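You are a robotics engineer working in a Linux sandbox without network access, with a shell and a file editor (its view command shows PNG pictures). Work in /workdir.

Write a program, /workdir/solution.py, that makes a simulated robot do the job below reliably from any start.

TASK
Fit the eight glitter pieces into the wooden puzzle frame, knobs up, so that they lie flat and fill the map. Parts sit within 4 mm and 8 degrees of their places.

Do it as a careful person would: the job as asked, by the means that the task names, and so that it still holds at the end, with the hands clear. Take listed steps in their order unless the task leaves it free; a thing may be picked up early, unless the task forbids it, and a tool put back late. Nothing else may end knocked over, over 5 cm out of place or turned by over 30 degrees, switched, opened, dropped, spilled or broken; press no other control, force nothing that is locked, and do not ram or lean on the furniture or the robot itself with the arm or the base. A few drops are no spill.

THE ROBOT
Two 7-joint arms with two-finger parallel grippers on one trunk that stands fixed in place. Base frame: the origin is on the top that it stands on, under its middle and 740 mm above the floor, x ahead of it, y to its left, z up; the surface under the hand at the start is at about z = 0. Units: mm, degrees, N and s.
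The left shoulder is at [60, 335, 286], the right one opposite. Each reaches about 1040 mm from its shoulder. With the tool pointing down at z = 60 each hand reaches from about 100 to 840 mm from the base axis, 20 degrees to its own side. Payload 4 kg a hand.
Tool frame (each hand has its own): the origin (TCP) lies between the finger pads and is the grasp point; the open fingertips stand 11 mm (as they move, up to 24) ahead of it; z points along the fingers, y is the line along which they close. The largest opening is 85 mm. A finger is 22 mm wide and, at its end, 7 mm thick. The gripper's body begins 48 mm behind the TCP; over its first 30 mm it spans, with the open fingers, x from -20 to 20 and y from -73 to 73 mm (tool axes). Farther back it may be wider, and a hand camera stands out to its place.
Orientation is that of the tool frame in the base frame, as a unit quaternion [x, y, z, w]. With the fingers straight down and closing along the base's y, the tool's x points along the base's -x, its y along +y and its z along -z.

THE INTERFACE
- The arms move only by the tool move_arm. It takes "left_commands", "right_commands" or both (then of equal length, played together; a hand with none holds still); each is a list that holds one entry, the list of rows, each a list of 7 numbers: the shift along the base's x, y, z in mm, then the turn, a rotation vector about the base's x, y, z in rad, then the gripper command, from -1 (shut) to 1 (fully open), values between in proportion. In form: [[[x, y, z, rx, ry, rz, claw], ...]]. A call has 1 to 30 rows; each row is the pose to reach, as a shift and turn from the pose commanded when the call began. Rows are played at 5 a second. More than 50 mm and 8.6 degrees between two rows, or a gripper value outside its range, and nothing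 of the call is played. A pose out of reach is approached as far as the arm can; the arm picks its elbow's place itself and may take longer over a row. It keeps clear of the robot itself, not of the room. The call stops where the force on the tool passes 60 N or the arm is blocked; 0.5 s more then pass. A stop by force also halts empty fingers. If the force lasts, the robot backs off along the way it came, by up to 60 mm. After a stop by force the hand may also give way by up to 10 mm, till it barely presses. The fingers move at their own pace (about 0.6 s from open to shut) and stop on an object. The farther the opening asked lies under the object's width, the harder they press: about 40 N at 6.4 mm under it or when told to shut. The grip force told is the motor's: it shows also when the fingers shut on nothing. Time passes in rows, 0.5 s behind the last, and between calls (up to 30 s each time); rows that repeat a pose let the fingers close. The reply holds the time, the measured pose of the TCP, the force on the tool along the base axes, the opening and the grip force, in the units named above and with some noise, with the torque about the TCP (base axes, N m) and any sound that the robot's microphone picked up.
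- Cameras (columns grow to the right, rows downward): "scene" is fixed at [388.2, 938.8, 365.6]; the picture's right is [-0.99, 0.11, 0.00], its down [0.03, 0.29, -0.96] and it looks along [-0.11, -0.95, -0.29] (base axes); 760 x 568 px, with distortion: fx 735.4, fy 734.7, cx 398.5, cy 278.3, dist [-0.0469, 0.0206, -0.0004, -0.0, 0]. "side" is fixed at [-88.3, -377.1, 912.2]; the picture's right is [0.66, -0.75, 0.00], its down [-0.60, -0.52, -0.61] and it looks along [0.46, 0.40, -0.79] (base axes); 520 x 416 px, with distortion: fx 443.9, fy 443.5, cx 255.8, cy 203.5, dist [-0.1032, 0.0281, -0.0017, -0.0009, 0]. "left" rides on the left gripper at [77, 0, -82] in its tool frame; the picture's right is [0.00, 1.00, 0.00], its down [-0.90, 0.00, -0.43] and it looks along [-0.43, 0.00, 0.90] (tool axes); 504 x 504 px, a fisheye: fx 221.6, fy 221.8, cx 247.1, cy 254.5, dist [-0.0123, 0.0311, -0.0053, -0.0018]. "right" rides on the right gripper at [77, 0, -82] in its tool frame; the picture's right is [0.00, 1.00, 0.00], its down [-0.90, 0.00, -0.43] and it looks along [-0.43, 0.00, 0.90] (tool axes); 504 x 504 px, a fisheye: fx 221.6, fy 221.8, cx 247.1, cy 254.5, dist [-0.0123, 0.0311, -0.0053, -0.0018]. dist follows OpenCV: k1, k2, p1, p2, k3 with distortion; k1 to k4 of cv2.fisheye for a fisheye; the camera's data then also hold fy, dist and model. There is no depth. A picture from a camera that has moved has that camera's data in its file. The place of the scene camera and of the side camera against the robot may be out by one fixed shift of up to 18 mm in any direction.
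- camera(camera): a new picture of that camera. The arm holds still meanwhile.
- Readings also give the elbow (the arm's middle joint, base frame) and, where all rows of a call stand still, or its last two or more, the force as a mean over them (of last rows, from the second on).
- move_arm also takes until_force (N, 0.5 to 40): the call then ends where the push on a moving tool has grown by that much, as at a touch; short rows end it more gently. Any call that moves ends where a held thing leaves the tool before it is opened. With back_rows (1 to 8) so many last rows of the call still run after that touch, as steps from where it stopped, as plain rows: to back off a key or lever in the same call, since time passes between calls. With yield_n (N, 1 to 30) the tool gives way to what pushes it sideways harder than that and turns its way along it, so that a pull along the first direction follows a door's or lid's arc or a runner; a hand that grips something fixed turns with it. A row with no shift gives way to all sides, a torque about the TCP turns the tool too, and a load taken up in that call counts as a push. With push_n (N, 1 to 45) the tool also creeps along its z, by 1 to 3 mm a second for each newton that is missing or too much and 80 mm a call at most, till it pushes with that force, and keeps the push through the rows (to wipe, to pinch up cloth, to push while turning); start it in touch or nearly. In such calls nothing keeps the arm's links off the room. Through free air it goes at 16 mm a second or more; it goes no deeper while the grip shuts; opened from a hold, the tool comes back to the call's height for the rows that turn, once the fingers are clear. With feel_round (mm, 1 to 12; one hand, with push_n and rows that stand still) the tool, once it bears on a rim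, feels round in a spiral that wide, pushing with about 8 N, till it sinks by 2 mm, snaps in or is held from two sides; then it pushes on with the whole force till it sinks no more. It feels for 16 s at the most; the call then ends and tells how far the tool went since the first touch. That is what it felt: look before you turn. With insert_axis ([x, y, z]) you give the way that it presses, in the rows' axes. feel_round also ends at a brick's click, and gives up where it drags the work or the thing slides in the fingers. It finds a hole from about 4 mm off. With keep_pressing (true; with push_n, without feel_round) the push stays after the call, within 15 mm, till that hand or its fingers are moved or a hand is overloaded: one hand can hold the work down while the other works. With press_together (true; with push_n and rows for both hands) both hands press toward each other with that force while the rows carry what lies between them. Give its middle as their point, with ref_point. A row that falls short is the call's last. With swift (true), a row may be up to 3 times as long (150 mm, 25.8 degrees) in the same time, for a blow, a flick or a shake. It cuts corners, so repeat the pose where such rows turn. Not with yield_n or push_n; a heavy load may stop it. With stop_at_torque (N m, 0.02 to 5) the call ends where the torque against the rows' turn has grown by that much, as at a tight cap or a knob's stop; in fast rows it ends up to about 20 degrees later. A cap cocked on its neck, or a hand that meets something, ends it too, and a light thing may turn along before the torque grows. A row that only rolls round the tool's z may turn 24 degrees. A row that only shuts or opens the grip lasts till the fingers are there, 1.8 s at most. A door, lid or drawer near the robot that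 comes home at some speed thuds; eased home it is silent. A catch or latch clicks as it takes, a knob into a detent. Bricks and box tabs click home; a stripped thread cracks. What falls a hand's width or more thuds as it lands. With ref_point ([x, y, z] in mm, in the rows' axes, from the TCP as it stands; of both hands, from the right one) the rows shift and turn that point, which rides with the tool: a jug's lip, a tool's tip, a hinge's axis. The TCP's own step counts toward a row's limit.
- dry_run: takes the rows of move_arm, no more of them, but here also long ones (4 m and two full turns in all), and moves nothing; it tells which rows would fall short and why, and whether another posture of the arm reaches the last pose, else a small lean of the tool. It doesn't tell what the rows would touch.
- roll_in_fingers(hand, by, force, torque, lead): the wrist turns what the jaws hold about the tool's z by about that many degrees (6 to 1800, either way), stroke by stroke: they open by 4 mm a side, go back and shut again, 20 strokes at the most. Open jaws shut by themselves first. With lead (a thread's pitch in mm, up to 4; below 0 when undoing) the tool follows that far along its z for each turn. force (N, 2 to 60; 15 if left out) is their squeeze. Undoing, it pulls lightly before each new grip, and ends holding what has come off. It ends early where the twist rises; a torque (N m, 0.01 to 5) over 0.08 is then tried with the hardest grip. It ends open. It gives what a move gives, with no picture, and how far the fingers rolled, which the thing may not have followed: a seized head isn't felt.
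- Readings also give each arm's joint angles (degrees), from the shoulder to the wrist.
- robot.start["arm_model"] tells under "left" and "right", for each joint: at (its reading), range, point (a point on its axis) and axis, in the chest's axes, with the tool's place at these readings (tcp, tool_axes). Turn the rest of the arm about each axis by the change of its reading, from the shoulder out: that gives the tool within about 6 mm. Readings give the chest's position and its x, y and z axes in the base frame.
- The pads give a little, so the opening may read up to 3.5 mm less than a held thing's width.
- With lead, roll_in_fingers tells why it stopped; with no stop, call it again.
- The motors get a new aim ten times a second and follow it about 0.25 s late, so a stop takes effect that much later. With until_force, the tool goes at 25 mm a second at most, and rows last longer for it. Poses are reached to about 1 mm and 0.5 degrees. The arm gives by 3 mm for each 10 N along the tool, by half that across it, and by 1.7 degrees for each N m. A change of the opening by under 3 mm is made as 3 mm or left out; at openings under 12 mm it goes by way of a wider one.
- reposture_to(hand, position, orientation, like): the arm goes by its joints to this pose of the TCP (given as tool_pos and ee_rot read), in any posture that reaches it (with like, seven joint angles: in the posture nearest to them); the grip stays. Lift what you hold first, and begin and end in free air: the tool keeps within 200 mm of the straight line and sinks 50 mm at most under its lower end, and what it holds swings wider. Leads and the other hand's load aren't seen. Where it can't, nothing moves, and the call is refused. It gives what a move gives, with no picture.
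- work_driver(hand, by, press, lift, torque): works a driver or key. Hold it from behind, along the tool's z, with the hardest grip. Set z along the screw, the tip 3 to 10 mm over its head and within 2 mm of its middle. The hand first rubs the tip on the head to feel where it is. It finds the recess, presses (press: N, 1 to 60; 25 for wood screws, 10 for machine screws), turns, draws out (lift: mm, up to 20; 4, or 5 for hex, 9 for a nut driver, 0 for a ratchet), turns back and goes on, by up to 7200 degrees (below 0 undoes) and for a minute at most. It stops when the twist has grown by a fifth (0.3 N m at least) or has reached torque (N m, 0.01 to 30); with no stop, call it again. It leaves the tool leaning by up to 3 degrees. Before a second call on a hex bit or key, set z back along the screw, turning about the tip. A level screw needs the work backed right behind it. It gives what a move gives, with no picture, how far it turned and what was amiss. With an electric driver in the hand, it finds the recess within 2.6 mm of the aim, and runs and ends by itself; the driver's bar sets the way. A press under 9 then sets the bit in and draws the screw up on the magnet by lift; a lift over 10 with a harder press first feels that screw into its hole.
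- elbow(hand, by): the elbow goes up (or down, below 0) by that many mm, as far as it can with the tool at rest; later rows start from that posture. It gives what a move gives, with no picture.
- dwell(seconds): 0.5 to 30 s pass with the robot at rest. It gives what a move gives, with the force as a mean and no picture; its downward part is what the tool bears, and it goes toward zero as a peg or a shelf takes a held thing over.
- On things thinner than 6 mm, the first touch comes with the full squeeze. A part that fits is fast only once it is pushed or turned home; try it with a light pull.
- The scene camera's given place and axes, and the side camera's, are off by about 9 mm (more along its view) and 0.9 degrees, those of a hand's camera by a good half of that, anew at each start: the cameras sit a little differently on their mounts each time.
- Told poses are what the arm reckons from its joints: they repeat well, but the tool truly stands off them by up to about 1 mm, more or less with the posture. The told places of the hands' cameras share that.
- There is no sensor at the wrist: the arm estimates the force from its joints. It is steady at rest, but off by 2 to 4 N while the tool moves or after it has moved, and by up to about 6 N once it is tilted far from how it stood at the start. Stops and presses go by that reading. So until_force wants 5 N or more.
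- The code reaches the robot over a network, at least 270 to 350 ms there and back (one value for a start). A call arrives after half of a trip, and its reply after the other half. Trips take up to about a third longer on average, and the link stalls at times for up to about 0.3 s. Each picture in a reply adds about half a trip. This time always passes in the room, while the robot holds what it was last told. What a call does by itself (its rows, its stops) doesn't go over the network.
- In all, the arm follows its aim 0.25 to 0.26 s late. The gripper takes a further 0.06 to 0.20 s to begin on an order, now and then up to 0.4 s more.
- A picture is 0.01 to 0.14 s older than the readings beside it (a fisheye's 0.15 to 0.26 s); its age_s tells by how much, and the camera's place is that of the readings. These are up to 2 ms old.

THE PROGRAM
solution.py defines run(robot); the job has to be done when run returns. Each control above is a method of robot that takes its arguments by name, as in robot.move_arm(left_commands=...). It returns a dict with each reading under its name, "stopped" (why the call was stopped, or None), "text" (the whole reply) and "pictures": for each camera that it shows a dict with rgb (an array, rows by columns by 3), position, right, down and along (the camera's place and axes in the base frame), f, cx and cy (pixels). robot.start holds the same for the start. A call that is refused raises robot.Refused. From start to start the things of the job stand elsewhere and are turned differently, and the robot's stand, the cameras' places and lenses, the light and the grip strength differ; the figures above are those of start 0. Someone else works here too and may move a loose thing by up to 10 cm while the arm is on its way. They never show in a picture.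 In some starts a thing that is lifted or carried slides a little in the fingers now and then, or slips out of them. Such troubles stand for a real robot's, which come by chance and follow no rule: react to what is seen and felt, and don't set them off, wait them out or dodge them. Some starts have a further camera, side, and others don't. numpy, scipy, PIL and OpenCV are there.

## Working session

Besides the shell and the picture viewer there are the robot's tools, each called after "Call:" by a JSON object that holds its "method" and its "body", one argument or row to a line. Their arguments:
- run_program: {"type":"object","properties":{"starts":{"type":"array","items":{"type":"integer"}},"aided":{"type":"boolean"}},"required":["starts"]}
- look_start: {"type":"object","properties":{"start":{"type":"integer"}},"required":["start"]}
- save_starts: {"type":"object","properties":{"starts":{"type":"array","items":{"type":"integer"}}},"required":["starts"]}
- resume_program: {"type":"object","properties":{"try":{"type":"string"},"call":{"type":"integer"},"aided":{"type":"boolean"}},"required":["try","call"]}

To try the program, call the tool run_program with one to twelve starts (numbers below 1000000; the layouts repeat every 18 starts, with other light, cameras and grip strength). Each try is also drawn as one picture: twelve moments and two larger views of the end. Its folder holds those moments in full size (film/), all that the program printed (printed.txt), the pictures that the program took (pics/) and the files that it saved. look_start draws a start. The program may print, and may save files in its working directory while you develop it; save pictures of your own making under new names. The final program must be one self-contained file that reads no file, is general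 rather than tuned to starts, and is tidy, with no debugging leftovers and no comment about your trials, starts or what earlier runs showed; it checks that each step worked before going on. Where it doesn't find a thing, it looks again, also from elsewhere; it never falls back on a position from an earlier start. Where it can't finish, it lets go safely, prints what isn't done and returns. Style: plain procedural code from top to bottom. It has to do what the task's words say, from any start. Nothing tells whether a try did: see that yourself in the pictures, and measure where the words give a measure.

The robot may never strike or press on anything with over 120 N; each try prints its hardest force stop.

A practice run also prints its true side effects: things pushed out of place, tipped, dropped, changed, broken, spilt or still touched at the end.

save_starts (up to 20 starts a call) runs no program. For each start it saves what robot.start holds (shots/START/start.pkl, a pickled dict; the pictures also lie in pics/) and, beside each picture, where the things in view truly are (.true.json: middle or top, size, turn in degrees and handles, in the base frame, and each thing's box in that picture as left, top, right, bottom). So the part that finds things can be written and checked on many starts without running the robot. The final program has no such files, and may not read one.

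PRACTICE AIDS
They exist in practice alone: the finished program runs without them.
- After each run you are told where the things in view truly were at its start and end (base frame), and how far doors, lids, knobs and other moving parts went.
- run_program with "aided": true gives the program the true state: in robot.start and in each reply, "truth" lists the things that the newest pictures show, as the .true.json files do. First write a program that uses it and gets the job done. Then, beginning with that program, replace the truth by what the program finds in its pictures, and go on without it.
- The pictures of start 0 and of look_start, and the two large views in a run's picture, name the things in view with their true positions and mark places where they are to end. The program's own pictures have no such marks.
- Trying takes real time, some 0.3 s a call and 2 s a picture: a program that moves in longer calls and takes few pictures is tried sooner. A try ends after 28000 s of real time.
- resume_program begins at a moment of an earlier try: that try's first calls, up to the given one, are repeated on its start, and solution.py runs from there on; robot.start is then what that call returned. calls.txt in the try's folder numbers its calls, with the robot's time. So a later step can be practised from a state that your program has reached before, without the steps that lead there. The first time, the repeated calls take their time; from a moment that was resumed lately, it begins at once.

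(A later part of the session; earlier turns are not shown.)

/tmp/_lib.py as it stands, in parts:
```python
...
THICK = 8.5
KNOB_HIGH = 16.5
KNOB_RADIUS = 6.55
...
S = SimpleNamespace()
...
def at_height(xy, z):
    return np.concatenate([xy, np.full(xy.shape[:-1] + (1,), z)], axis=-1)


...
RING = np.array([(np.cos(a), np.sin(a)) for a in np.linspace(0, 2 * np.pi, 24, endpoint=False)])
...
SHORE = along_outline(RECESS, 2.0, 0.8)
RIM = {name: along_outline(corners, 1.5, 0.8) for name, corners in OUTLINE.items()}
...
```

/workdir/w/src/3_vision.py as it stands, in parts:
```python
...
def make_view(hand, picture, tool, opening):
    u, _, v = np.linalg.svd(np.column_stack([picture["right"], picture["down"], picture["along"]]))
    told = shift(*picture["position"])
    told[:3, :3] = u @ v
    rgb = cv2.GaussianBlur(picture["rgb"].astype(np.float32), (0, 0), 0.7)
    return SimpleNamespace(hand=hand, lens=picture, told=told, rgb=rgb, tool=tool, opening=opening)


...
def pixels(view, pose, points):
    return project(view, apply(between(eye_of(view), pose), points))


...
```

```bash
cd /workdir/runs/007_start11; sed -n 1,190p log.txt | cut -c1-170
```

```text
   9       swing r [ 354. -330.  561.] [  0.  -8.   0.  68.   0. 105.   0.] [ -2.  -8.  -2.  68.  -0. 105.   1.]
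  12       swing l [400. 230. 300.] [ 16.   7.   0. 100.  -0.  73. 149.] [ 15.   8.  -1. 100.   0.  73. 148.]
  16       swing l [395.  27. 140.] [ 42.  30.   0. 100.   0.  50. 138.] [ 43.  30.   1. 100.  -1.  50. 139.]
  21       swing l [338.  71. 150.] [ 33.  15.   0. 127. -27.  27.  65.] [ 33.  15.   0. 127. -28.  27.  66.]
  26       swing l [318.  59. 110.] [ 46.  25.   0. 116.  -0.  38.  -1.] [ 46.  25.   0. 116.  -0.  39.  -1.]
  31       swing l [311.   5. 150.] [ 42.  28.   0. 104. -18.  54. -61.] [ 42.  28.   0. 104. -18.  54. -60.]
  37       swing l [338. -16. 140.] [  51.   29.    0.  101.   -0.   50. -126.] [  51.   29.    1.  101.   -0.   50. -125.]
  37    fit calibrate None [1, 2, 3, 4, 5] share 0.99 [-1.35 -0.    1.91  0.23  0.13  0.35]
  37 mount left [-1.25 -0.11 -2.12  0.1   0.3  -0.21] [344.68  28.16  28.81   0.12   0.01 -89.12]
  45       swing l [354. 330. 561.] [  0.  -8.   0.  68.   0. 105.   0.] [  3.  -8.   2.  68.   0. 105.  -1.]
  54       swing r [ 400. -230.  300.] [ 16.   7.   0. 100.  -0.  73. 149.] [ 13.   8.  -4. 100.   1.  73. 148.]
  57       swing r [390.  28. 140.] [ 47.  34.   0.  93.  -0.  54. 133.] [ 48.  34.   1.  92.  -0.  54. 133.]
  62       swing r [345. -17. 150.] [ 37.  21.   0. 118. -26.  33.  74.] [ 40.  21.   3. 118. -29.  34.  76.]
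  68       swing r [313.  -4. 110.] [ 52.  29.   0. 109.   0.  42.  -7.] [ 52.  29.   0. 110.  -0.  41.  -6.]
  72       swing r [301.  40. 150.] [ 48.  32.   0.  96. -15.  60. -54.] [ 48.  32.   1.  96. -16.  60. -53.]
  78       swing r [333.  72. 140.] [  56.   34.    0.   93.   -0.   54. -131.] [  56.   34.    1.   93.   -1.   54. -130.]
  78    fit calibrate None [7, 8, 9, 10, 11] share 0.99 [0.77 0.16 0.05 0.05 0.17 0.52]
  78 mount right [-0.29 -0.91 -0.58 -0.12  0.17 -0.47] [347.63  27.53  26.63   0.32  -0.11 -89.62]
  78 handle north-east right direct True 320 lean 0 [184.26 288.38  13.58] 6
  87       swing r [181. 288. 105.] [  82.   52.    0.   62.    6.   64. -142.] [  82.   52.    2.   62.    5.   64. -141.]
  88    fit fit_piece north-east [12] share 0.97 [-2.04 -2.11 -2.86  0.74 -0.71 -0.08]
  90       move pick_up r [ 0.25  0.43  0.1   0.24  0.01 -0.15] [ 0.7 -2.9  0.1] 
  90    fit fit_piece north-east [12, 13] share 0.96 [ 0.05 -0.05 -0.82  0.22 -0.29  0.08]
  94       move settle r [ 0.29  0.39 -0.27  0.18  0.06 -0.07] [ 0.6 -2.1 -0.4] 
  96       move pick_up r [-0.3  -0.41 -0.97 -0.33  0.08  0.02] [-1.5 -2.4  1.4] 
  97       move settle r [-0.4  -0.8  -0.64  0.33  0.11  0.18] [-1.6 -3.   3.1] 
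  98       move settle r [-0.4  -0.24 -0.88  0.02  0.02  0.18] [-1.7 -1.3  2.9] 
 101       move pick_up r [ 0.61  2.14  3.78 -0.45  0.12 -0.11] [-1.4 -1.5 -3. ] 
 103       move pick_up r [-0.01  0.2  -0.42  0.    0.    0.  ] [ 1.  -2.1 -1.9] 
 103    fit measure_held north-east [14] share 0.96 [-1.38 -1.25  0.56 -0.34 -0.04 -0.76]
 112       swing r [365. -59. 100.] [ 42.  29.   0. 111.   1.  39.   8.] [ 41.  30.  -1. 111.   1.  39.   8.]
 112    fit measure_held north-east [15] share 0.96 [ 0.64  1.81  0.96  0.67  2.3  -0.02]
 112    fit refit_frame None [15] share 0.93 [-0.24  0.54  0.77  0.26 -0.08 -0.  ]
 114       move put_in r [ 0.44  0.69 -0.14  0.18  0.04  0.07] [-2.  -1.7 -0.9] 
 116       move put_in r [-0.95 -0.38  0.27  0.29  0.09  0.07] [-2.  -0.6  0.4] 
 116    fit measure_held north-east [16] share 0.97 [ 0.24 -0.12  0.24  0.02 -1.16  0.16]
 116    fit refit_frame None [16] share 0.86 [ 0.28 -0.   -0.05 -0.11  0.22  0.01]
 117       move settle r [ 0.43 -0.12 -0.18 -0.52 -0.18 -0.07] [-2.  -0.3  0.7] 
 118       move settle r [ 0.37 -0.21  0.42  0.15  0.01 -0.07] [-0.4 -0.8  1. ] 
 119       move settle r [ 0.19  0.85 -0.47  0.15  0.01 -0.07] [-0.8 -0.7  1.1] 
 120       move settle r [-0.82 -1.04  0.62 -0.16 -0.14  0.08] [-0.5 -1.2  0.5] 
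 121       move settle r [-0.17  0.11 -0.87  0.01  0.57 -0.06] [-0.8 -1.7 -0.3] 
 122       move settle r [ 0.04  0.33  0.63 -0.16 -0.14 -0.07] [-0.6 -0.6 -0.1] 
 126       move put_in r [ 0.4   0.31 -2.88  0.15  0.01  0.08] [-0.1 -1.5  0.6] stopped in row 11 (right hand): the force on the tool changed by as much as was asked; the
 126 touch north-east 0 room 0.68 height -0.13 [-0.22  0.46 -0.13 -0.11  0.1  -0.09] [-0.1, -1.5, 0.6]
 127       move put_in r [ 0.31 -0.03 -0.01  0.16  0.    0.3 ] [ 0.2 -1.7 -0.5] 
 128       move settle r [-0.52 -0.26  0.1  -0.31 -0.09 -0.21] [ 0.3 -1.8 -0.3] 
 129       move settle r [ 0.16  0.09  0.19  0.15  0.01 -0.11] [ 0.2 -3.1 -0.6] 
 133       move let_go r [-0.22  0.05 -0.3   0.    0.    0.  ] [-0.4 -2.3  1.1] 
 136       move rise r [ 0.42  0.04 -0.11  0.1   0.05 -0.  ] [-0.2 -3.  -1.8] 
 138       swing r [325.  39. 105.] [ 54.  33.   0. 102.   0.  45.   6.] [ 54.  34.  -1. 101.   0.  45.   6.]
 140       swing r [317. -54. 105.] [ 47.  26.   0. 116.  -0.  38.  -2.] [ 46.  26.  -1. 116.   0.  37.  -2.]
 140    fit refit_frame None [18, 19] share 0.82 [-0.3  -0.65 -0.75  0.01 -0.15 -0.03]
 140    fit inspect north-east [18, 19] share 0.96 [ 1.23 -0.24 -2.28 -0.27 -0.72 -0.23]
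 140 inside {'north-east': [1.3, -1.5]}
 140 handle south-east right direct True 250 lean 0 [ 413.71 -367.71   17.86] 4
 150       swing r [ 413. -366.  110.] [ -3.  23.   0. 121.   6.  35. 118.] [ -4.  23.  -2. 121.   7.  35. 118.]
 152    fit fit_piece south-east [20] share 0.93 [-0.82 -2.12 -2.87  2.54 -2.1   0.1 ]
 154       move pick_up r [-0.45 -0.02  0.64  0.16  0.01  0.06] [-1.1 -0.9 -0.9] 
 154    fit fit_piece south-east [20, 21] share 0.90 [-0.14 -0.    0.83 -0.1  -0.08 -0.  ]
 157       move settle r [0.78 0.1  0.06 0.27 0.08 0.06] [-0.4 -1.9 -1.2] 
 158       move settle r [-0.58  0.23 -0.22 -0.3   0.01 -0.04] [-0.9 -1.8 -1.4] 
 160       move pick_up r [ 0.38 -0.78 -0.44 -0.2  -0.05 -0.04] [-0.6 -0.4  0. ] 
 161       move settle r [ 0.45  0.66 -0.33  0.21 -0.02 -0.04] [-1.1 -1.   0.7] 
 162       move settle r [-0.84  0.11  0.98  0.21 -0.02  0.06] [-0.9 -1.   0.7] 
 166       move pick_up r [-0.07  0.31 -0.2  -0.    0.   -0.  ] [-0.3 -1.1  0.8] 
 168       move pick_up r [-0.21 -0.82 -0.28 -0.    0.   -0.  ] [ 0.7 -2.2 -1.3] 
 168    fit measure_held south-east [22] share 0.93 [ 0.33 -0.08 -0.81  0.86 -0.93  0.16]
 179       swing r [317. -34.  98.] [ 48.  28.   0. 114.  -2.  37. -67.] [ 49.  28.   1. 114.  -2.  37. -66.]
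 179    fit measure_held south-east [23] share 0.91 [-0.04  1.17  0.18 -1.13 -0.97  0.24]
 179    fit refit_frame None [23] share 0.98 [ 0.6   0.44  0.49 -0.09 -0.02  0.06]
 181       move put_in r [-0.06  0.23 -0.27  0.06  0.04  0.2 ] [ 0.1 -0.3  1.5] 
 182       move put_in r [-0.04 -0.39  0.05 -0.05  0.06  0.2 ] [ 1.2 -1.   1.5] 
 182    fit measure_held south-east [24] share 0.90 [ 0.07  0.27  0.75  0.13  0.36 -0.17]
 182    fit refit_frame None [24] share 0.96 [ 0.17  0.09  0.3  -0.02  0.01 -0.04]
 184       move settle r [ 0.5  -0.84 -0.49  0.04 -0.23 -0.11] [ 1.7 -1.7  1. ] 
 185       move settle r [-0.41  0.47  0.28  0.04 -0.23 -0.11] [ 1.4 -1.2  0.6] 
 186       move settle r [ 0.14 -0.07 -0.21  0.05  0.47 -0.23] [ 1.5 -1.8  0.4] 
 187       move settle r [-0.82  0.52  0.28  0.04 -0.22  0.34] [ 1.5 -0.9 -0.4] 
 188       move settle r [ 0.19 -0.49  0.5  -0.24  0.17 -0.23] [ 0.8 -0.8 -1. ] 
 189       move settle r [-0.09  0.45 -0.32  0.04 -0.22  0.34] [ 0.9 -1.4 -0.1] 
 193       move put_in r [ 0.28 -0.39 -3.6  -0.15  0.04 -0.12] [ 2.5 -0.7 -0.2] stopped in row 14 (right hand): the force on the tool changed by as much as was asked; the
 193 touch south-east 0 room 0.22 height 0.61 [-0.12  0.39  0.61 -0.01 -0.15  0.12] [2.5, -0.7, -0.2]
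 195       move put_in r [ 0.2   0.51  0.18  0.36  0.3  -0.2 ] [ 2.8 -0.6 -0.8] 
 196       move settle r [ 0.54 -0.03  0.3  -0.13  0.16  0.14] [ 3.9 -3.5 -0.4] 
 197       move settle r [ 0.26  0.06 -0.11  0.08  0.    0.03] [ 4.  -4.3 -1.3] 
 200       move let_go r [ 0.19 -0.08 -0.6   0.11 -0.02  0.  ] [ 2.8 -0.8  0.4] 
 203       move rise r [ 0.03 -0.23 -0.29 -0.    0.   -0.  ] [ 1.7 -2.5 -0.4] 
 205       swing r [303.  77. 105.] [ 59.  35.   0.  98.  -0.  47. -59.] [ 59.  36.  -0.  97.   0.  47. -59.]
 208       swing r [303. -23. 105.] [ 52.  27.   0. 114.   0.  39. -52.] [ 51.  27.  -1. 114.   0.  39. -52.]
 208    fit refit_frame None [26, 27] share 0.99 [-0.69 -0.72 -0.96  0.15  0.02  0.01]
 208    fit inspect north-east [26, 27] share 0.98 [-0.75  0.7   1.33  0.34  0.18  0.08]
 208    fit inspect south-east [26, 27] share 0.94 [-0.64 -0.8  -1.34  0.32 -0.05  0.44]
 208 inside {'north-east': [0.7, -0.3], 'south-east': [1.0, 0.4]}
 208 handle lakes left direct True 180 lean 0 [ 253.6  -191.58   21.7 ] 5
 217       swing r [ 354. -330.  561.] [  0.  -8.   0.  68.   0. 105.   0.] [  3.  -8.   3.  68.   0. 105.  -0.]
 222       swing l [ 255. -190.  113.] [67. 42.  0. 82. -5. 54. 95.] [67. 42. -0. 82. -4. 54. 95.]
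 224    fit fit_piece lakes [28] share 0.67 [ 3.06 -1.86 -3.9  -2.12 -5.66  2.23]
 224    fit fit_piece lakes [28] share 0.94 [ 0.02  0.01  0.07 -0.02 -0.    0.03]
 226       move pick_up l [ 0.58  0.26  0.21 -0.07 -0.14 -0.06] [0.  0.  0.3] 
 226    fit fit_piece lakes [28, 29] share 0.95 [-0.33 -0.07 -0.27 -0.89 -0.65  0.12]
 229       move settle l [0.34 0.23 0.15 0.16 0.26 0.05] [0.8 0.2 0.2] 
 231       move pick_up l [-0.04  0.26  0.25  0.02 -0.23  0.16] [ 1.  -0.5  0.9] 
 235       move pick_up l [-0.03 -0.46 -0.59 -0.    0.    0.11] [ 0.7 -1.   0. ] 
 236       move pick_up l [ 0.18  0.07  0.14  0.13 -0.09 -0.11] [ 0.4  0.2 -0.6] 
 236    fit measure_held lakes [30] share 0.90 [-0.09 -0.67 -1.46  0.35  1.17  0.22]
 240       swing l [382.  22. 100.] [ 43.  33.   0. 104.  -1.  42.  47.] [ 42.  33.  -1. 104.   1.  43.  46.]
 240    fit measure_held lakes [31] share 0.94 [-0.45 -0.22  1.38 -1.07 -0.91  0.15]
 240    fit refit_frame None [31] share 0.98 [-0.32 -2.73  2.82 -0.46 -0.01  0.46]
 242       move put_in l [ 0.32 -0.13 -0.12 -0.04  0.18 -0.42] [-0.1 -1.4  0.3] 
 244       move put_in l [-0.06 -0.32  0.48 -0.04  0.18  0.07] [ 1.  -1.3  0. ] 
 244    fit measure_held lakes [32] share 0.97 [ 0.32 -0.09  0.11  0.45 -0.15 -0.22]
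 244    fit refit_frame None [32] share 0.97 [-0.03 -0.13 -0.32  0.05 -0.01  0.04]
 246       move settle l [-0.34 -0.09  0.38  0.2  -0.17  0.01] [ 0.6 -0.9 -0.1] 
 247       move settle l [ 0.76 -0.39 -0.83  0.12 -0.09 -0.15] [ 0.1 -1.2 -0.4] 
 248       move settle l [-0.34 -0.09  0.48 -0.29  0.15  0.33] [ 0.2 -0.8  0.3] 
 249       move settle l [ 0.15  1.01 -0.23  0.12 -0.09 -0.15] [ 0.4 -0.7 -0.3] 
 250       move settle l [-0.44 -0.29 -0.22  0.12 -0.09 -0.15] [ 0.3 -0.4 -0.3] 
 251       move settle l [-0.44 -0.09 -0.02 -0.29  0.15  0.41] [ 0.6 -0.7  0.4] 
 255       move put_in l [ 0.47 -0.28 -2.72  0.12  0.07  0.01] [ 0.6 -0.3  1.2] stopped in row 14 (left hand): the force on the tool changed by as much as was asked; the 
 255 touch lakes 0 room 0.74 height -0.28 [ 0.52  0.32 -0.28  0.12 -0.07 -0.01] [0.6, -0.3, 1.2]
 257       move put_in l [-0.63  0.17  0.5  -0.04  0.07 -0.29] [ 0.6 -0.5  0. ] 
 258       move settle l [ 0.66  0.78 -0.51  0.04 -0.01  0.2 ] [ 0.7 -0.2  0.5] 
 259       move settle l [ 0.27 -0.32 -0.1   0.04 -0.01  0.2 ] [ 0.3 -0.3  0.4] 
 262       move let_go l [ 0.11 -0.7  -0.2   0.16  0.16 -0.  ] [ 0.1  0.  -0.1] 
 265       move rise l [-0.21  0.5  -0.4   0.16  0.16 -0.  ] [-0.2  0.5  0.6] 
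 268       swing l [332. 121. 105.] [ 37.  23.   0. 122.   0.  35.  38.] [ 38.  23.   1. 123.  -1.  34.  39.]
 270       swing l [345.  23. 105.] [ 47.  30.   0. 108.  -0.  42.  43.] [ 46.  30.  -1. 108.   1.  42.  42.]
 270    fit refit_frame None [34, 35] share 0.97 [-0.16  0.15  0.07  0.02 -0.15  0.06]
 270    fit inspect north-east [34, 35] share 0.91 [-0.25 -0.22  0.01 -0.35 -0.21  0.39]
 270    fit inspect south-east [34, 35] share 0.89 [-0.24  0.15 -0.4   0.07  0.58 -0.48]
 270    fit inspect lakes [34, 35] share 0.70 [ 0.21  0.18  0.09 -0.95 -0.95  0.07]
 270 inside {'north-east': [0.6, -0.2], 'south-east': [0.9, 0.2], 'lakes': [0.8, 1.8]}
 270 handle gulf left direct True 290 lean 0 [457.9  414.92  14.96] 2
 278       swing l [458. 414. 107.] [-10.  29.   0. 110.   3.  41. -62.] [-10.  29.   1. 110.   2.  41. -61.]
 280    fit fit_piece gulf [36] share 0.92 [ 0.06  0.4   1.04  0.25 -1.11  0.07]
 282       move pick_up l [-0.03 -0.82  0.49 -0.13 -0.16 -0.25] [-0.3  0.3 -0.3] 
 282    fit fit_piece gulf [36, 37] share 0.92 [-0.09  0.16  1.06  0.27 -0.12  0.15]
 285       move settle l [ 0.    1.15  0.25  0.   -0.29  0.06] [-0.8 -0.2  0.4] 
 286       move settle l [-0.1  -0.71 -0.65 -0.26  0.09  0.05] [-0.3  0.1  0.3] 
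 288       move pick_up l [ 0.15 -0.42  0.36  0.11  0.35 -0.01] [-1.3 -0.5  0.8] 
 289       move settle l [-0.48  0.77  0.05 -0.06 -0.2   0.05] [-0.8 -0.8  1.1] 
 290       move settle l [ 0.31 -0.35 -0.73  0.   -0.29 -0.1 ] [-0.2 -0.9  0.7] 
 294       move pick_up l [ 0.02  0.32 -0.4  -0.   -0.   -0.  ] [-0.3 -1.  -0.6] 
 296       move pick_up l [-0.03 -0.41 -0.17  0.16 -0.03  0.  ] [-1.1 -0.4 -0.3] 
 296    fit measure_held gulf [38] share 0.81 [-1.06 -0.15 -0.14 -1.99  2.6  -0.77]
 300       swing l [302.  16. 101.] [ 53.  27.   0. 116.   0.  34. -75.] [ 52.  27.  -1. 116.   1.  34. -76.]
 300    fit measure_held gulf [39] share 0.85 [ 1.07 -1.69  0.06 -0.31 -3.61 -0.03]
 300    fit refit_frame None [39] share 1.00 [ 0.37  0.    0.21 -0.17  0.02 -0.59]
 302       move put_in l [ 0.15 -0.04 -0.17 -0.39  0.21  0.45] [-1.7 -0.3  1.5] 
 304       move put_in l [ 0.55 -0.44 -0.65 -0.02  0.16 -0.12] [-1.  -0.3  0.8] 
 304    fit measure_held gulf [40] share 0.97 [-0.23  0.3   0.04  0.95 -0.77  0.71]
 304    fit refit_frame None [40] share 1.00 [-0.47 -0.08 -0.23  0.1  -0.03  0.48]
 305       move settle l [ 0.01  0.91 -0.15  0.24 -0.35  0.22] [-0.6 -0.3  0.9] 
 306       move settle l [-0.14  0.44  0.25 -0.06  0.05 -0.24] [-0.2 -0.3  0.6] 
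 307       move settle l [-0.34 -0.41 -0.33 -0.04 -0.06 -0.24] [-0.6 -0.2  0.5] 
 308       move settle l [ 0.62 -0.14 -0.11 -0.16 -0.08  0.21] [-0.7 -0.7 -0.1] 
 309       move settle l [-0.65 -0.19  0.15 -0.05 -0.06  0.21] [-0.9 -0.6  0.2] 
 310       move settle l [ 0.53 -0.48  0.3   0.55 -0.07 -0.25] [-0.9 -0.8  0. ] 
 312       move put_in l [  0.89  -0.37 -12.     0.3    0.    -0.26] [-1.  -1.   0.4] stopped in row 5 (left hand): the force on the tool changed by as much as was asked;
 312 touch gulf 0 room 0.24 height 9.04 [-0.37  0.38  9.04 -0.09  0.28  0.26] [-1.0, -1.0, 0.4]
 314       move put_in l [-0.2   0.62 -0.15 -0.3   0.01  0.34] [-0.3 -0.6 -0.4] 
 314    fit measure_held gulf [42] share 0.94 [-0.27  0.21 -0.03  0.55  0.24  0.24]
 314    fit refit_frame None [42] share 0.99 [ 0.04  0.   -0.26 -0.01  0.02 -0.  ]
 315       move settle l [-0.13 -0.87 -0.14  0.19 -0.   -0.04] [-0.1 -0.5 -0.2] 
 316       move settle l [-0.25  0.28  0.43 -0.06  0.07 -0.04] [-0.1 -0.4 -1.1] 
 317       move settle l [-0.11  0.21 -0.07 -0.28  0.03  0.07] [-0.3 -0.3 -0.4] 
 318       move settle l [ 0.19 -0.01 -0.36  0.3   0.02 -0.03] [-0.4 -0.8  0.2] 
 319       move settle l [ 0.19 -0.   -0.26  0.19 -0.   -0.04] [-0.4 -0.8  0.3] 
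 320       move settle l [ 0.29 -0.03  1.05 -0.28  0.03 -0.04] [-0.7 -0.9  0.5] 
 324       move put_in l [-0.3   0.55 -3.78 -0.42  0.12 -0.04] [-0.7 -0.3  1. ] stopped in row 13 (left hand): the force on the tool changed by as much as was asked; the 
 324 touch gulf 1 room 0.24 height 0.75 [ 0.9  -0.02  0.75  0.26 -0.35  0.03] [-0.7, -0.3, 1.0]
 326       move put_in l [ 0.14 -0.05 -0.21  0.47 -0.3   0.09] [-0.6 -0.8 -0.1] 
 327       move settle l [ 0.11 -0.26  0.2   0.03  0.2   0.22] [ 0.  -0.1  0.3] 
 328       move settle l [ 0.13 -0.04  0.29  0.04  0.2  -0.37] [ 0.7 -0.1  0.2] 
 331       move let_go l [-0.08 -0.59 -0.69 -0.02  0.11 -0.  ] [-0.1 -0.1  0.4] 
 334       move rise l [ 0.05  0.98 -0.12  0.   -0.   -0.  ] [-0.5 -1.5 -0.5] 
 336       swing l [305.  56. 105.] [ 48.  25.   0. 118.   0.  37. -78.] [ 49.  25.   2. 118.  -1.  37. -76.]
 338       swing l [302. -33. 105.] [ 56.  32.   0. 105.   0.  43. -71.] [ 56.  32.   0. 105.  -0.  43. -71.]
 338    fit refit_frame None [44, 45] share 1.00 [0.04 0.17 0.12 0.01 0.05 0.02]
 338    fit inspect north-east [44, 45] share 0.96 [ 0.04 -0.09  0.88  0.66  0.53  0.04]
 338    fit inspect south-east [44, 45] share 0.87 [ 0.76  0.05  0.68  0.19 -0.38  0.06]
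 338    fit inspect lakes [44, 45] share 0.68 [-0.8  -0.12  0.43 -0.37 -1.06  0.45]
 338    fit inspect gulf [44, 45] share 0.85 [ 0.88  0.65 -0.6   0.43 -0.04  0.32]
 338 inside {'north-east': [0.6, 0.7], 'south-east': [0.4, 0.8], 'lakes': [0.7, 3.0], 'gulf': [1.5, 1.2]}
 338 handle lakes left direct True 180 lean 0 [380.14  20.91  32.09] 2
 351       swing l [381.  22. 124.] [ 42.  30.   0. 103.  -3.  46.  49.] [ 41.  30.  -2. 103.  -2.  46.  47.]
 352    fit fit_piece lakes [46] share 0.95 [-1.14  0.21 -3.89  1.74  2.77 -1.06]
 354       move pick_up l [ 0.23 -0.7   0.75 -0.25 -0.12  0.13] [ 0.2 -0.3  0.6] 
 354    fit fit_piece lakes [46, 47] share 0.89 [ 0.5  -0.25  1.53 -1.16 -0.32  0.31]
```

```bash
cd /workdir/runs/007_start11; sed -n 20,50p calls.txt | cut -c1-260; cat > /workdir/w/vis.py <<'E'
import sys, pickle, numpy as np, cv2
sys.path.insert(0,'/workdir/w'); import lib
np.set_printoptions(precision=2, suppress=True, linewidth=220)
g=lib.load('012345'); globals().update(g)
def load(run):
    V=pickle.load(open(f'/workdir/runs/{run}/views.pkl','rb'))
    return V
def mk(V,i):
    d=V[i]; S.mount=dict(V[-1]['mount'])
    v=make_view(d['hand'],d['pic'],d['tool'],d['opening']); v.d=d; v.n=i
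    return v
def draw(v,pieces={},frame=None,k=4,box=None,foot=False,gamma=0.8):
    im=v.lens['rgb']
    im=(255*(im/255.)**gamma).astype(np.uint8)
    im=cv2.resize(im,None,fx=k,fy=k,interpolation=cv2.INTER_CUBIC)
    def pts(pose,xy,z,c):
        uv=(pixels(v,pose,at_height(xy,z))+0.5)*k-0.5
        for p in uv: cv2.circle(im,tuple(np.round(p).astype(int)),1,c,-1)
    if frame is not None: pts(frame,SHORE[0],0.,(255,255,0))
    for n,p in pieces.items():
        pts(p,RIM[n][0],0.,(0,255,0)); pts(p,RING*KNOB_RADIUS,KNOB_HIGH,(255,0,255))
        if foot: pts(p,RIM[n][0],-THICK,(255,0,0))
    if box is not None: im=im[box[1]*k:box[3]*k,box[0]*k:box[2]*k]
    return im
def save(name,im): cv2.imwrite('/tmp/'+name+'.png',im[...,::-1])
E
cd /workdir/w; python3 -c "
from vis import *
V=load('007_start11')
for i,d in enumerate(V[:50]): print(i,d['hand'],d['by'],d['time'],d['held'] and d['held'][0],d['tool'][:3,3])
print(len(V))
ims=[draw(mk(V,i),k=2,box=(80,100,420,440)) for i in (38,39,40,41)]
save('a',np.vstack([np.hstack(ims[:2]),np.hstack(ims[2:])]))
"
```

```text
20 62.1 s camera
21 67.8 s reposture_to
22 68.2 s camera
23 72.0 s reposture_to
24 72.3 s camera
25 77.6 s reposture_to
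26 78.0 s camera
27 86.9 s reposture_to
28 88.1 s move_arm
29 88.5 s camera
30 90.3 s move_arm
31 90.7 s camera
32 92.5 s move_arm
33 93.6 s move_arm
34 95.6 s move_arm
35 96.6 s move_arm
36 97.7 s move_arm
37 99.3 s move_arm
38 100.9 s move_arm
39 103.0 s move_arm
40 103.3 s camera
41 112.1 s reposture_to
42 112.4 s camera
43 114.1 s move_arm
44 115.7 s move_arm
45 116.0 s camera
46 117.3 s move_arm
47 118.3 s move_arm
48 119.4 s move_arm
49 120.4 s move_arm
50 121.4 s move_arm
0 left overview/run 12.5 None [399.8 229.7 300.2]
1 left look_from_above/calibrate 15.5 None [394.8  27.2 139.8]
2 left look_from_above/calibrate 21.2 None [338.6  71.  149.9]
3 left look_from_above/calibrate 26.5 None [318.2  59.7 110.1]
4 left look_from_above/calibrate 31.4 None [311.1   4.8 149.7]
5 left look_from_above/calibrate 36.6 None [338.4 -15.7 139.5]
6 right overview/run 53.7 None [ 400.1 -229.8  300.3]
7 right look_from_above/calibrate 57.1 None [389.6  28.9 139.2]
8 right look_from_above/calibrate 61.8 None [345.1 -17.3 149.7]
9 right look_from_above/calibrate 67.8 None [312.6  -3.6 110. ]
10 right look_from_above/calibrate 72.0 None [301.1  40.1 149.8]
11 right look_from_above/calibrate 77.6 None [333.2  71.8 140.4]
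12 right pick_up/handle 88.1 None [181.7 287.8 105.2]
13 right pick_up/handle 90.3 None [182.4 288.8  62. ]
14 right measure_held/handle 103.0 north-east [184.5 288.7  97.1]
15 right look_while_holding/put_in 112.1 north-east [365.1 -58.9  99.8]
16 right look_while_holding/put_in 115.7 north-east [363.4 -57.6  64.8]
17 right put_in/handle 125.6 north-east [365.1 -57.6  55.9]
18 right look_from_above/inspect 137.9 None [325.2  38.9 105.5]
19 right look_from_above/inspect 140.5 None [317.2 -54.8 105. ]
20 right pick_up/handle 151.6 None [ 413.3 -365.7  109.5]
21 right pick_up/handle 153.7 None [ 414.8 -370.    65.8]
22 right measure_held/handle 167.6 south-east [ 414.5 -370.8   98.8]
23 right look_while_holding/put_in 178.8 south-east [317.3 -34.8  98.2]
24 right look_while_holding/put_in 182.4 south-east [316.3 -35.2  66.3]
25 right put_in/handle 192.9 south-east [316.5 -35.3  56. ]
26 right look_from_above/inspect 205.4 None [302.6  77.3 104.8]
27 right look_from_above/inspect 207.9 None [303.6 -23.7 105.2]
28 left pick_up/handle 223.6 None [ 255.6 -190.   113.5]
29 left pick_up/handle 225.9 None [ 247.5 -189.6   67.9]
30 left measure_held/handle 236.5 lakes [ 249.  -190.9   99.5]
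31 left look_while_holding/put_in 240.4 lakes [381.7  22.4 100.5]
32 left look_while_holding/put_in 244.0 lakes [379.6  21.8  68.5]
33 left put_in/handle 254.8 lakes [379.7  21.6  57.8]
34 left look_from_above/inspect 267.6 None [332.4 121.7 105. ]
35 left look_from_above/inspect 270.1 None [345.3  22.8 104.4]
36 left pick_up/handle 279.6 None [458.2 414.  106.7]
37 left pick_up/handle 281.8 None [457.1 414.2  66.8]
38 left measure_held/handle 295.5 gulf [457.7 415.3  99.4]
39 left look_while_holding/put_in 299.9 gulf [301.4  16.6 100.2]
40 left look_while_holding/put_in 303.5 gulf [303.6  16.5  69.5]
41 left put_in/handle 312.1 gulf [303.8  15.7  67. ]
42 left look_while_holding/put_in 313.7 gulf [303.4  14.8  68.6]
43 left put_in/handle 324.0 gulf [303.3  14.5  58.5]
44 left look_from_above/inspect 336.1 None [304.7  55.9 104.7]
45 left look_from_above/inspect 338.5 None [301.8 -34.  104.8]
46 left pick_up/handle 351.9 None [380.2  21.9 124.1]
47 left pick_up/handle 354.0 None [380.5  21.   78.7]
48 left measure_held/handle 366.4 lakes [380.5  21.7  99.1]
49 left look_while_holding/put_in 368.2 lakes [381.3  20.7  99.4]
224
```

View /tmp/a.png

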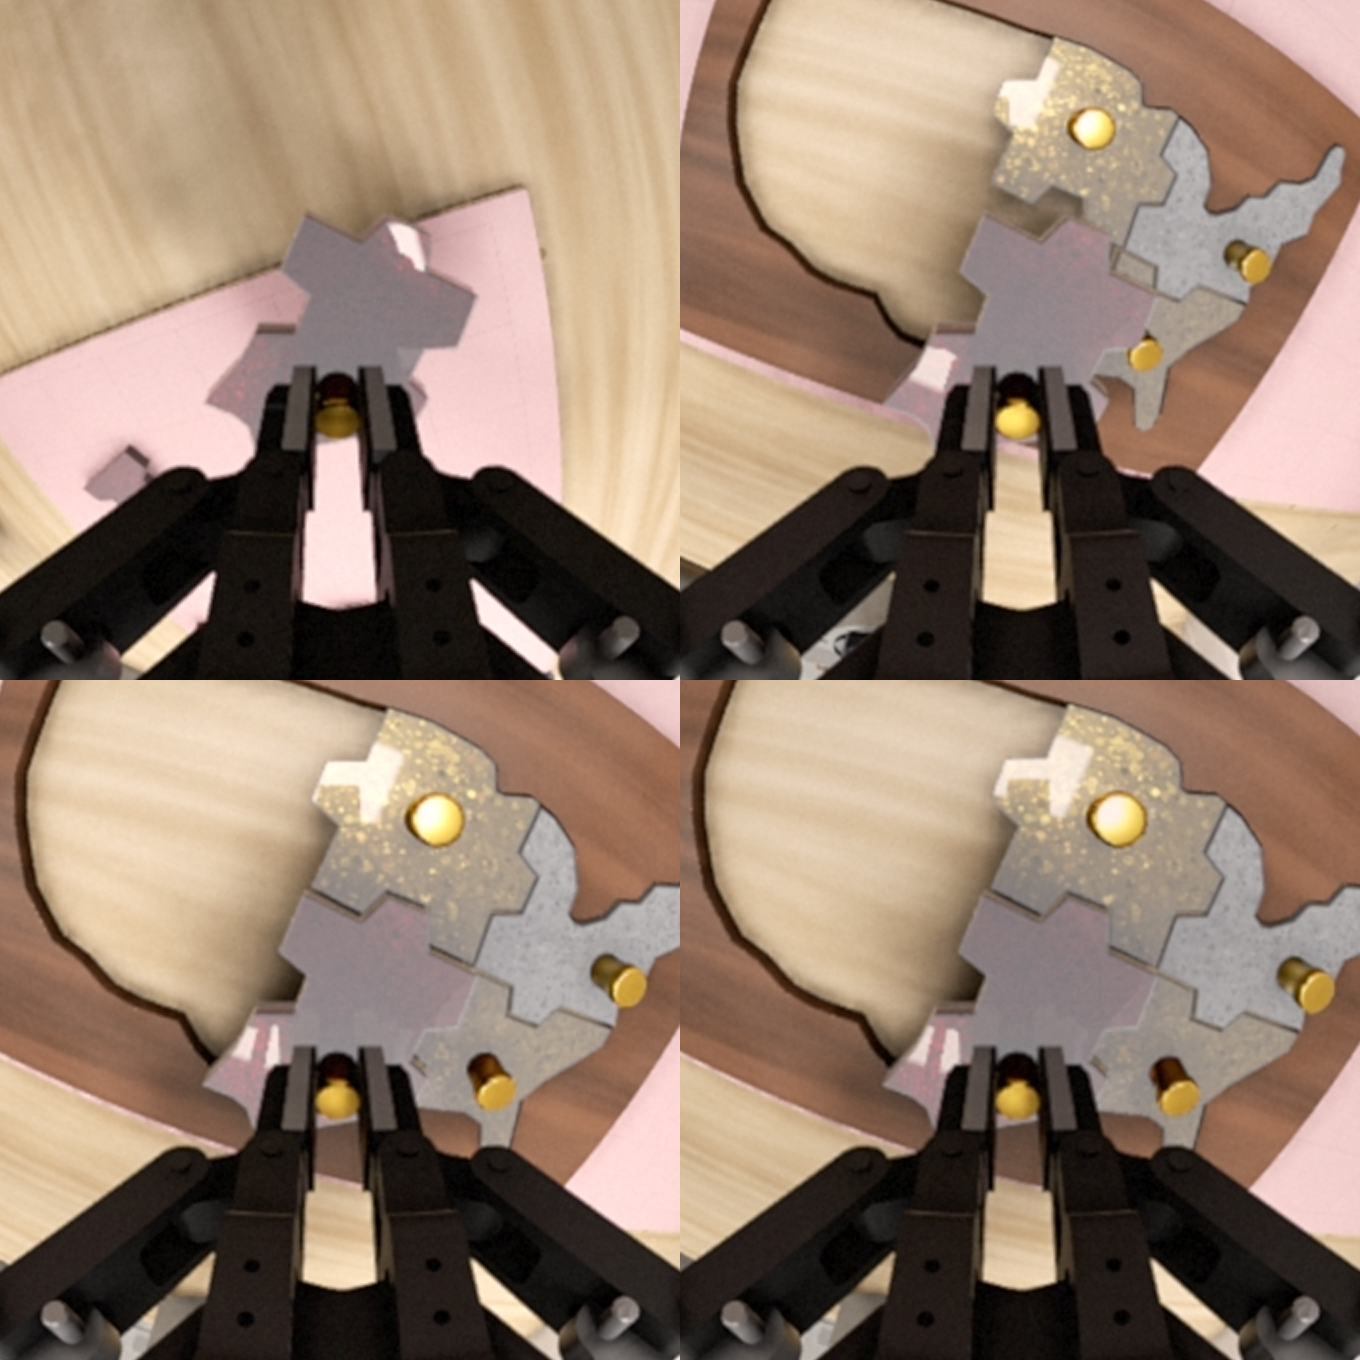

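```bash
cd /workdir; cp solution.py w/sol_v1.py; cat > solution.py <<'E'
import numpy as np, pickle
from scipy.spatial.transform import Rotation as R
def run(robot):
    L=[]
    def rec(tag,r):
        L.append((tag,r['right_tool_pos'],r['right_ee_rot'],r['right_joint angles'],r['right_contact_force'],r['time']))
    q=(R.from_euler('z',100,degrees=True)*R.from_quat([0,1,0,0])).as_quat().tolist()
    r=robot.reposture_to(hand='right',position=[400.,-100.,120.],orientation=q,like=[35,28,0,110,0,42,30]); rec('rep',r)
    def mv(tag,rows,**k):
        r=robot.move_arm(right_commands=[[list(map(float,x))+[1.0] for x in rows]],**k); rec(tag,r); return r
    for i in range(4): mv('still',[[0]*6])
    for i in range(16): mv('x+',[[0.2,0,0,0,0,0]])
    for i in range(16): mv('x-',[[-0.2,0,0,0,0,0]])
    for i in range(12): mv('rz+',[[0,0,0,0,0,np.radians(0.1)]])
    for i in range(12): mv('rz-',[[0,0,0,0,0,-np.radians(0.1)]])
    for i in range(10): mv('z-',[[0,0,-1,0,0,0]])
    for i in range(5):
        mv('z+10',[[0,0,k,0,0,0] for k in range(1,11)])
        mv('z-10',[[0,0,-k,0,0,0] for k in range(1,11)])
    for i in range(3):
        mv('z+10f',[[0,0,10,0,0,0]])
        mv('z-10u',[[0,0,-k,0,0,0] for k in range(1,11)],until_force=8)
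    for i in range(3): rec('dwell',robot.dwell(seconds=1))
    pickle.dump(L,open('L.pkl','wb'))
E
```

```text
(no output)
```

Call:
{"method": "run_program", "body": {
  "starts": [11]
}}

```text
start 11: the program ran to its end; ended at 130 s after 90 calls; force stops 0; side effects: none; picture: runs/008_start11/film.png
truly, at the start (base frame, mm): puzzle frame middle [345.0, 28.0, 19.0], turned -89.0 degrees; puzzle piece middle [317.0, -308.0, 21.0], turned -17.0 degrees; puzzle piece middle [492.0, 245.0, 21.0], turned 143.0 degrees; puzzle piece middle [305.0, 332.0, 21.0], turned 23.0 degrees; puzzle piece middle [525.0, -188.0, 21.0], turned -11.0 degrees; puzzle piece middle [245.0, -189.0, 21.0], turned -159.0 degrees; puzzle piece middle [460.0, 423.0, 21.0], turned -40.0 degrees; puzzle piece middle [184.0, 269.0, 18.0], turned 162.0 degrees; puzzle piece middle [424.0, -367.0, 21.0], turned 51.0 degrees; work board middle [388.0, 29.0, 4.0], turned -89.0 degrees
truly, at the end (base frame, mm): puzzle frame middle [345.0, 28.0, 19.0], turned -89.0 degrees; puzzle piece middle [317.0, -308.0, 21.0], turned -17.0 degrees; puzzle piece middle [492.0, 245.0, 21.0], turned 143.0 degrees; puzzle piece middle [305.0, 332.0, 21.0], turned 23.0 degrees; puzzle piece middle [525.0, -188.0, 21.0], turned -11.0 degrees; puzzle piece middle [245.0, -189.0, 21.0], turned -159.0 degrees; puzzle piece middle [460.0, 423.0, 21.0], turned -40.0 degrees; puzzle piece middle [184.0, 269.0, 18.0], turned 162.0 degrees; puzzle piece middle [424.0, -367.0, 21.0], turned 51.0 degrees; work board middle [388.0, 29.0, 4.0], turned -89.0 degrees
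```

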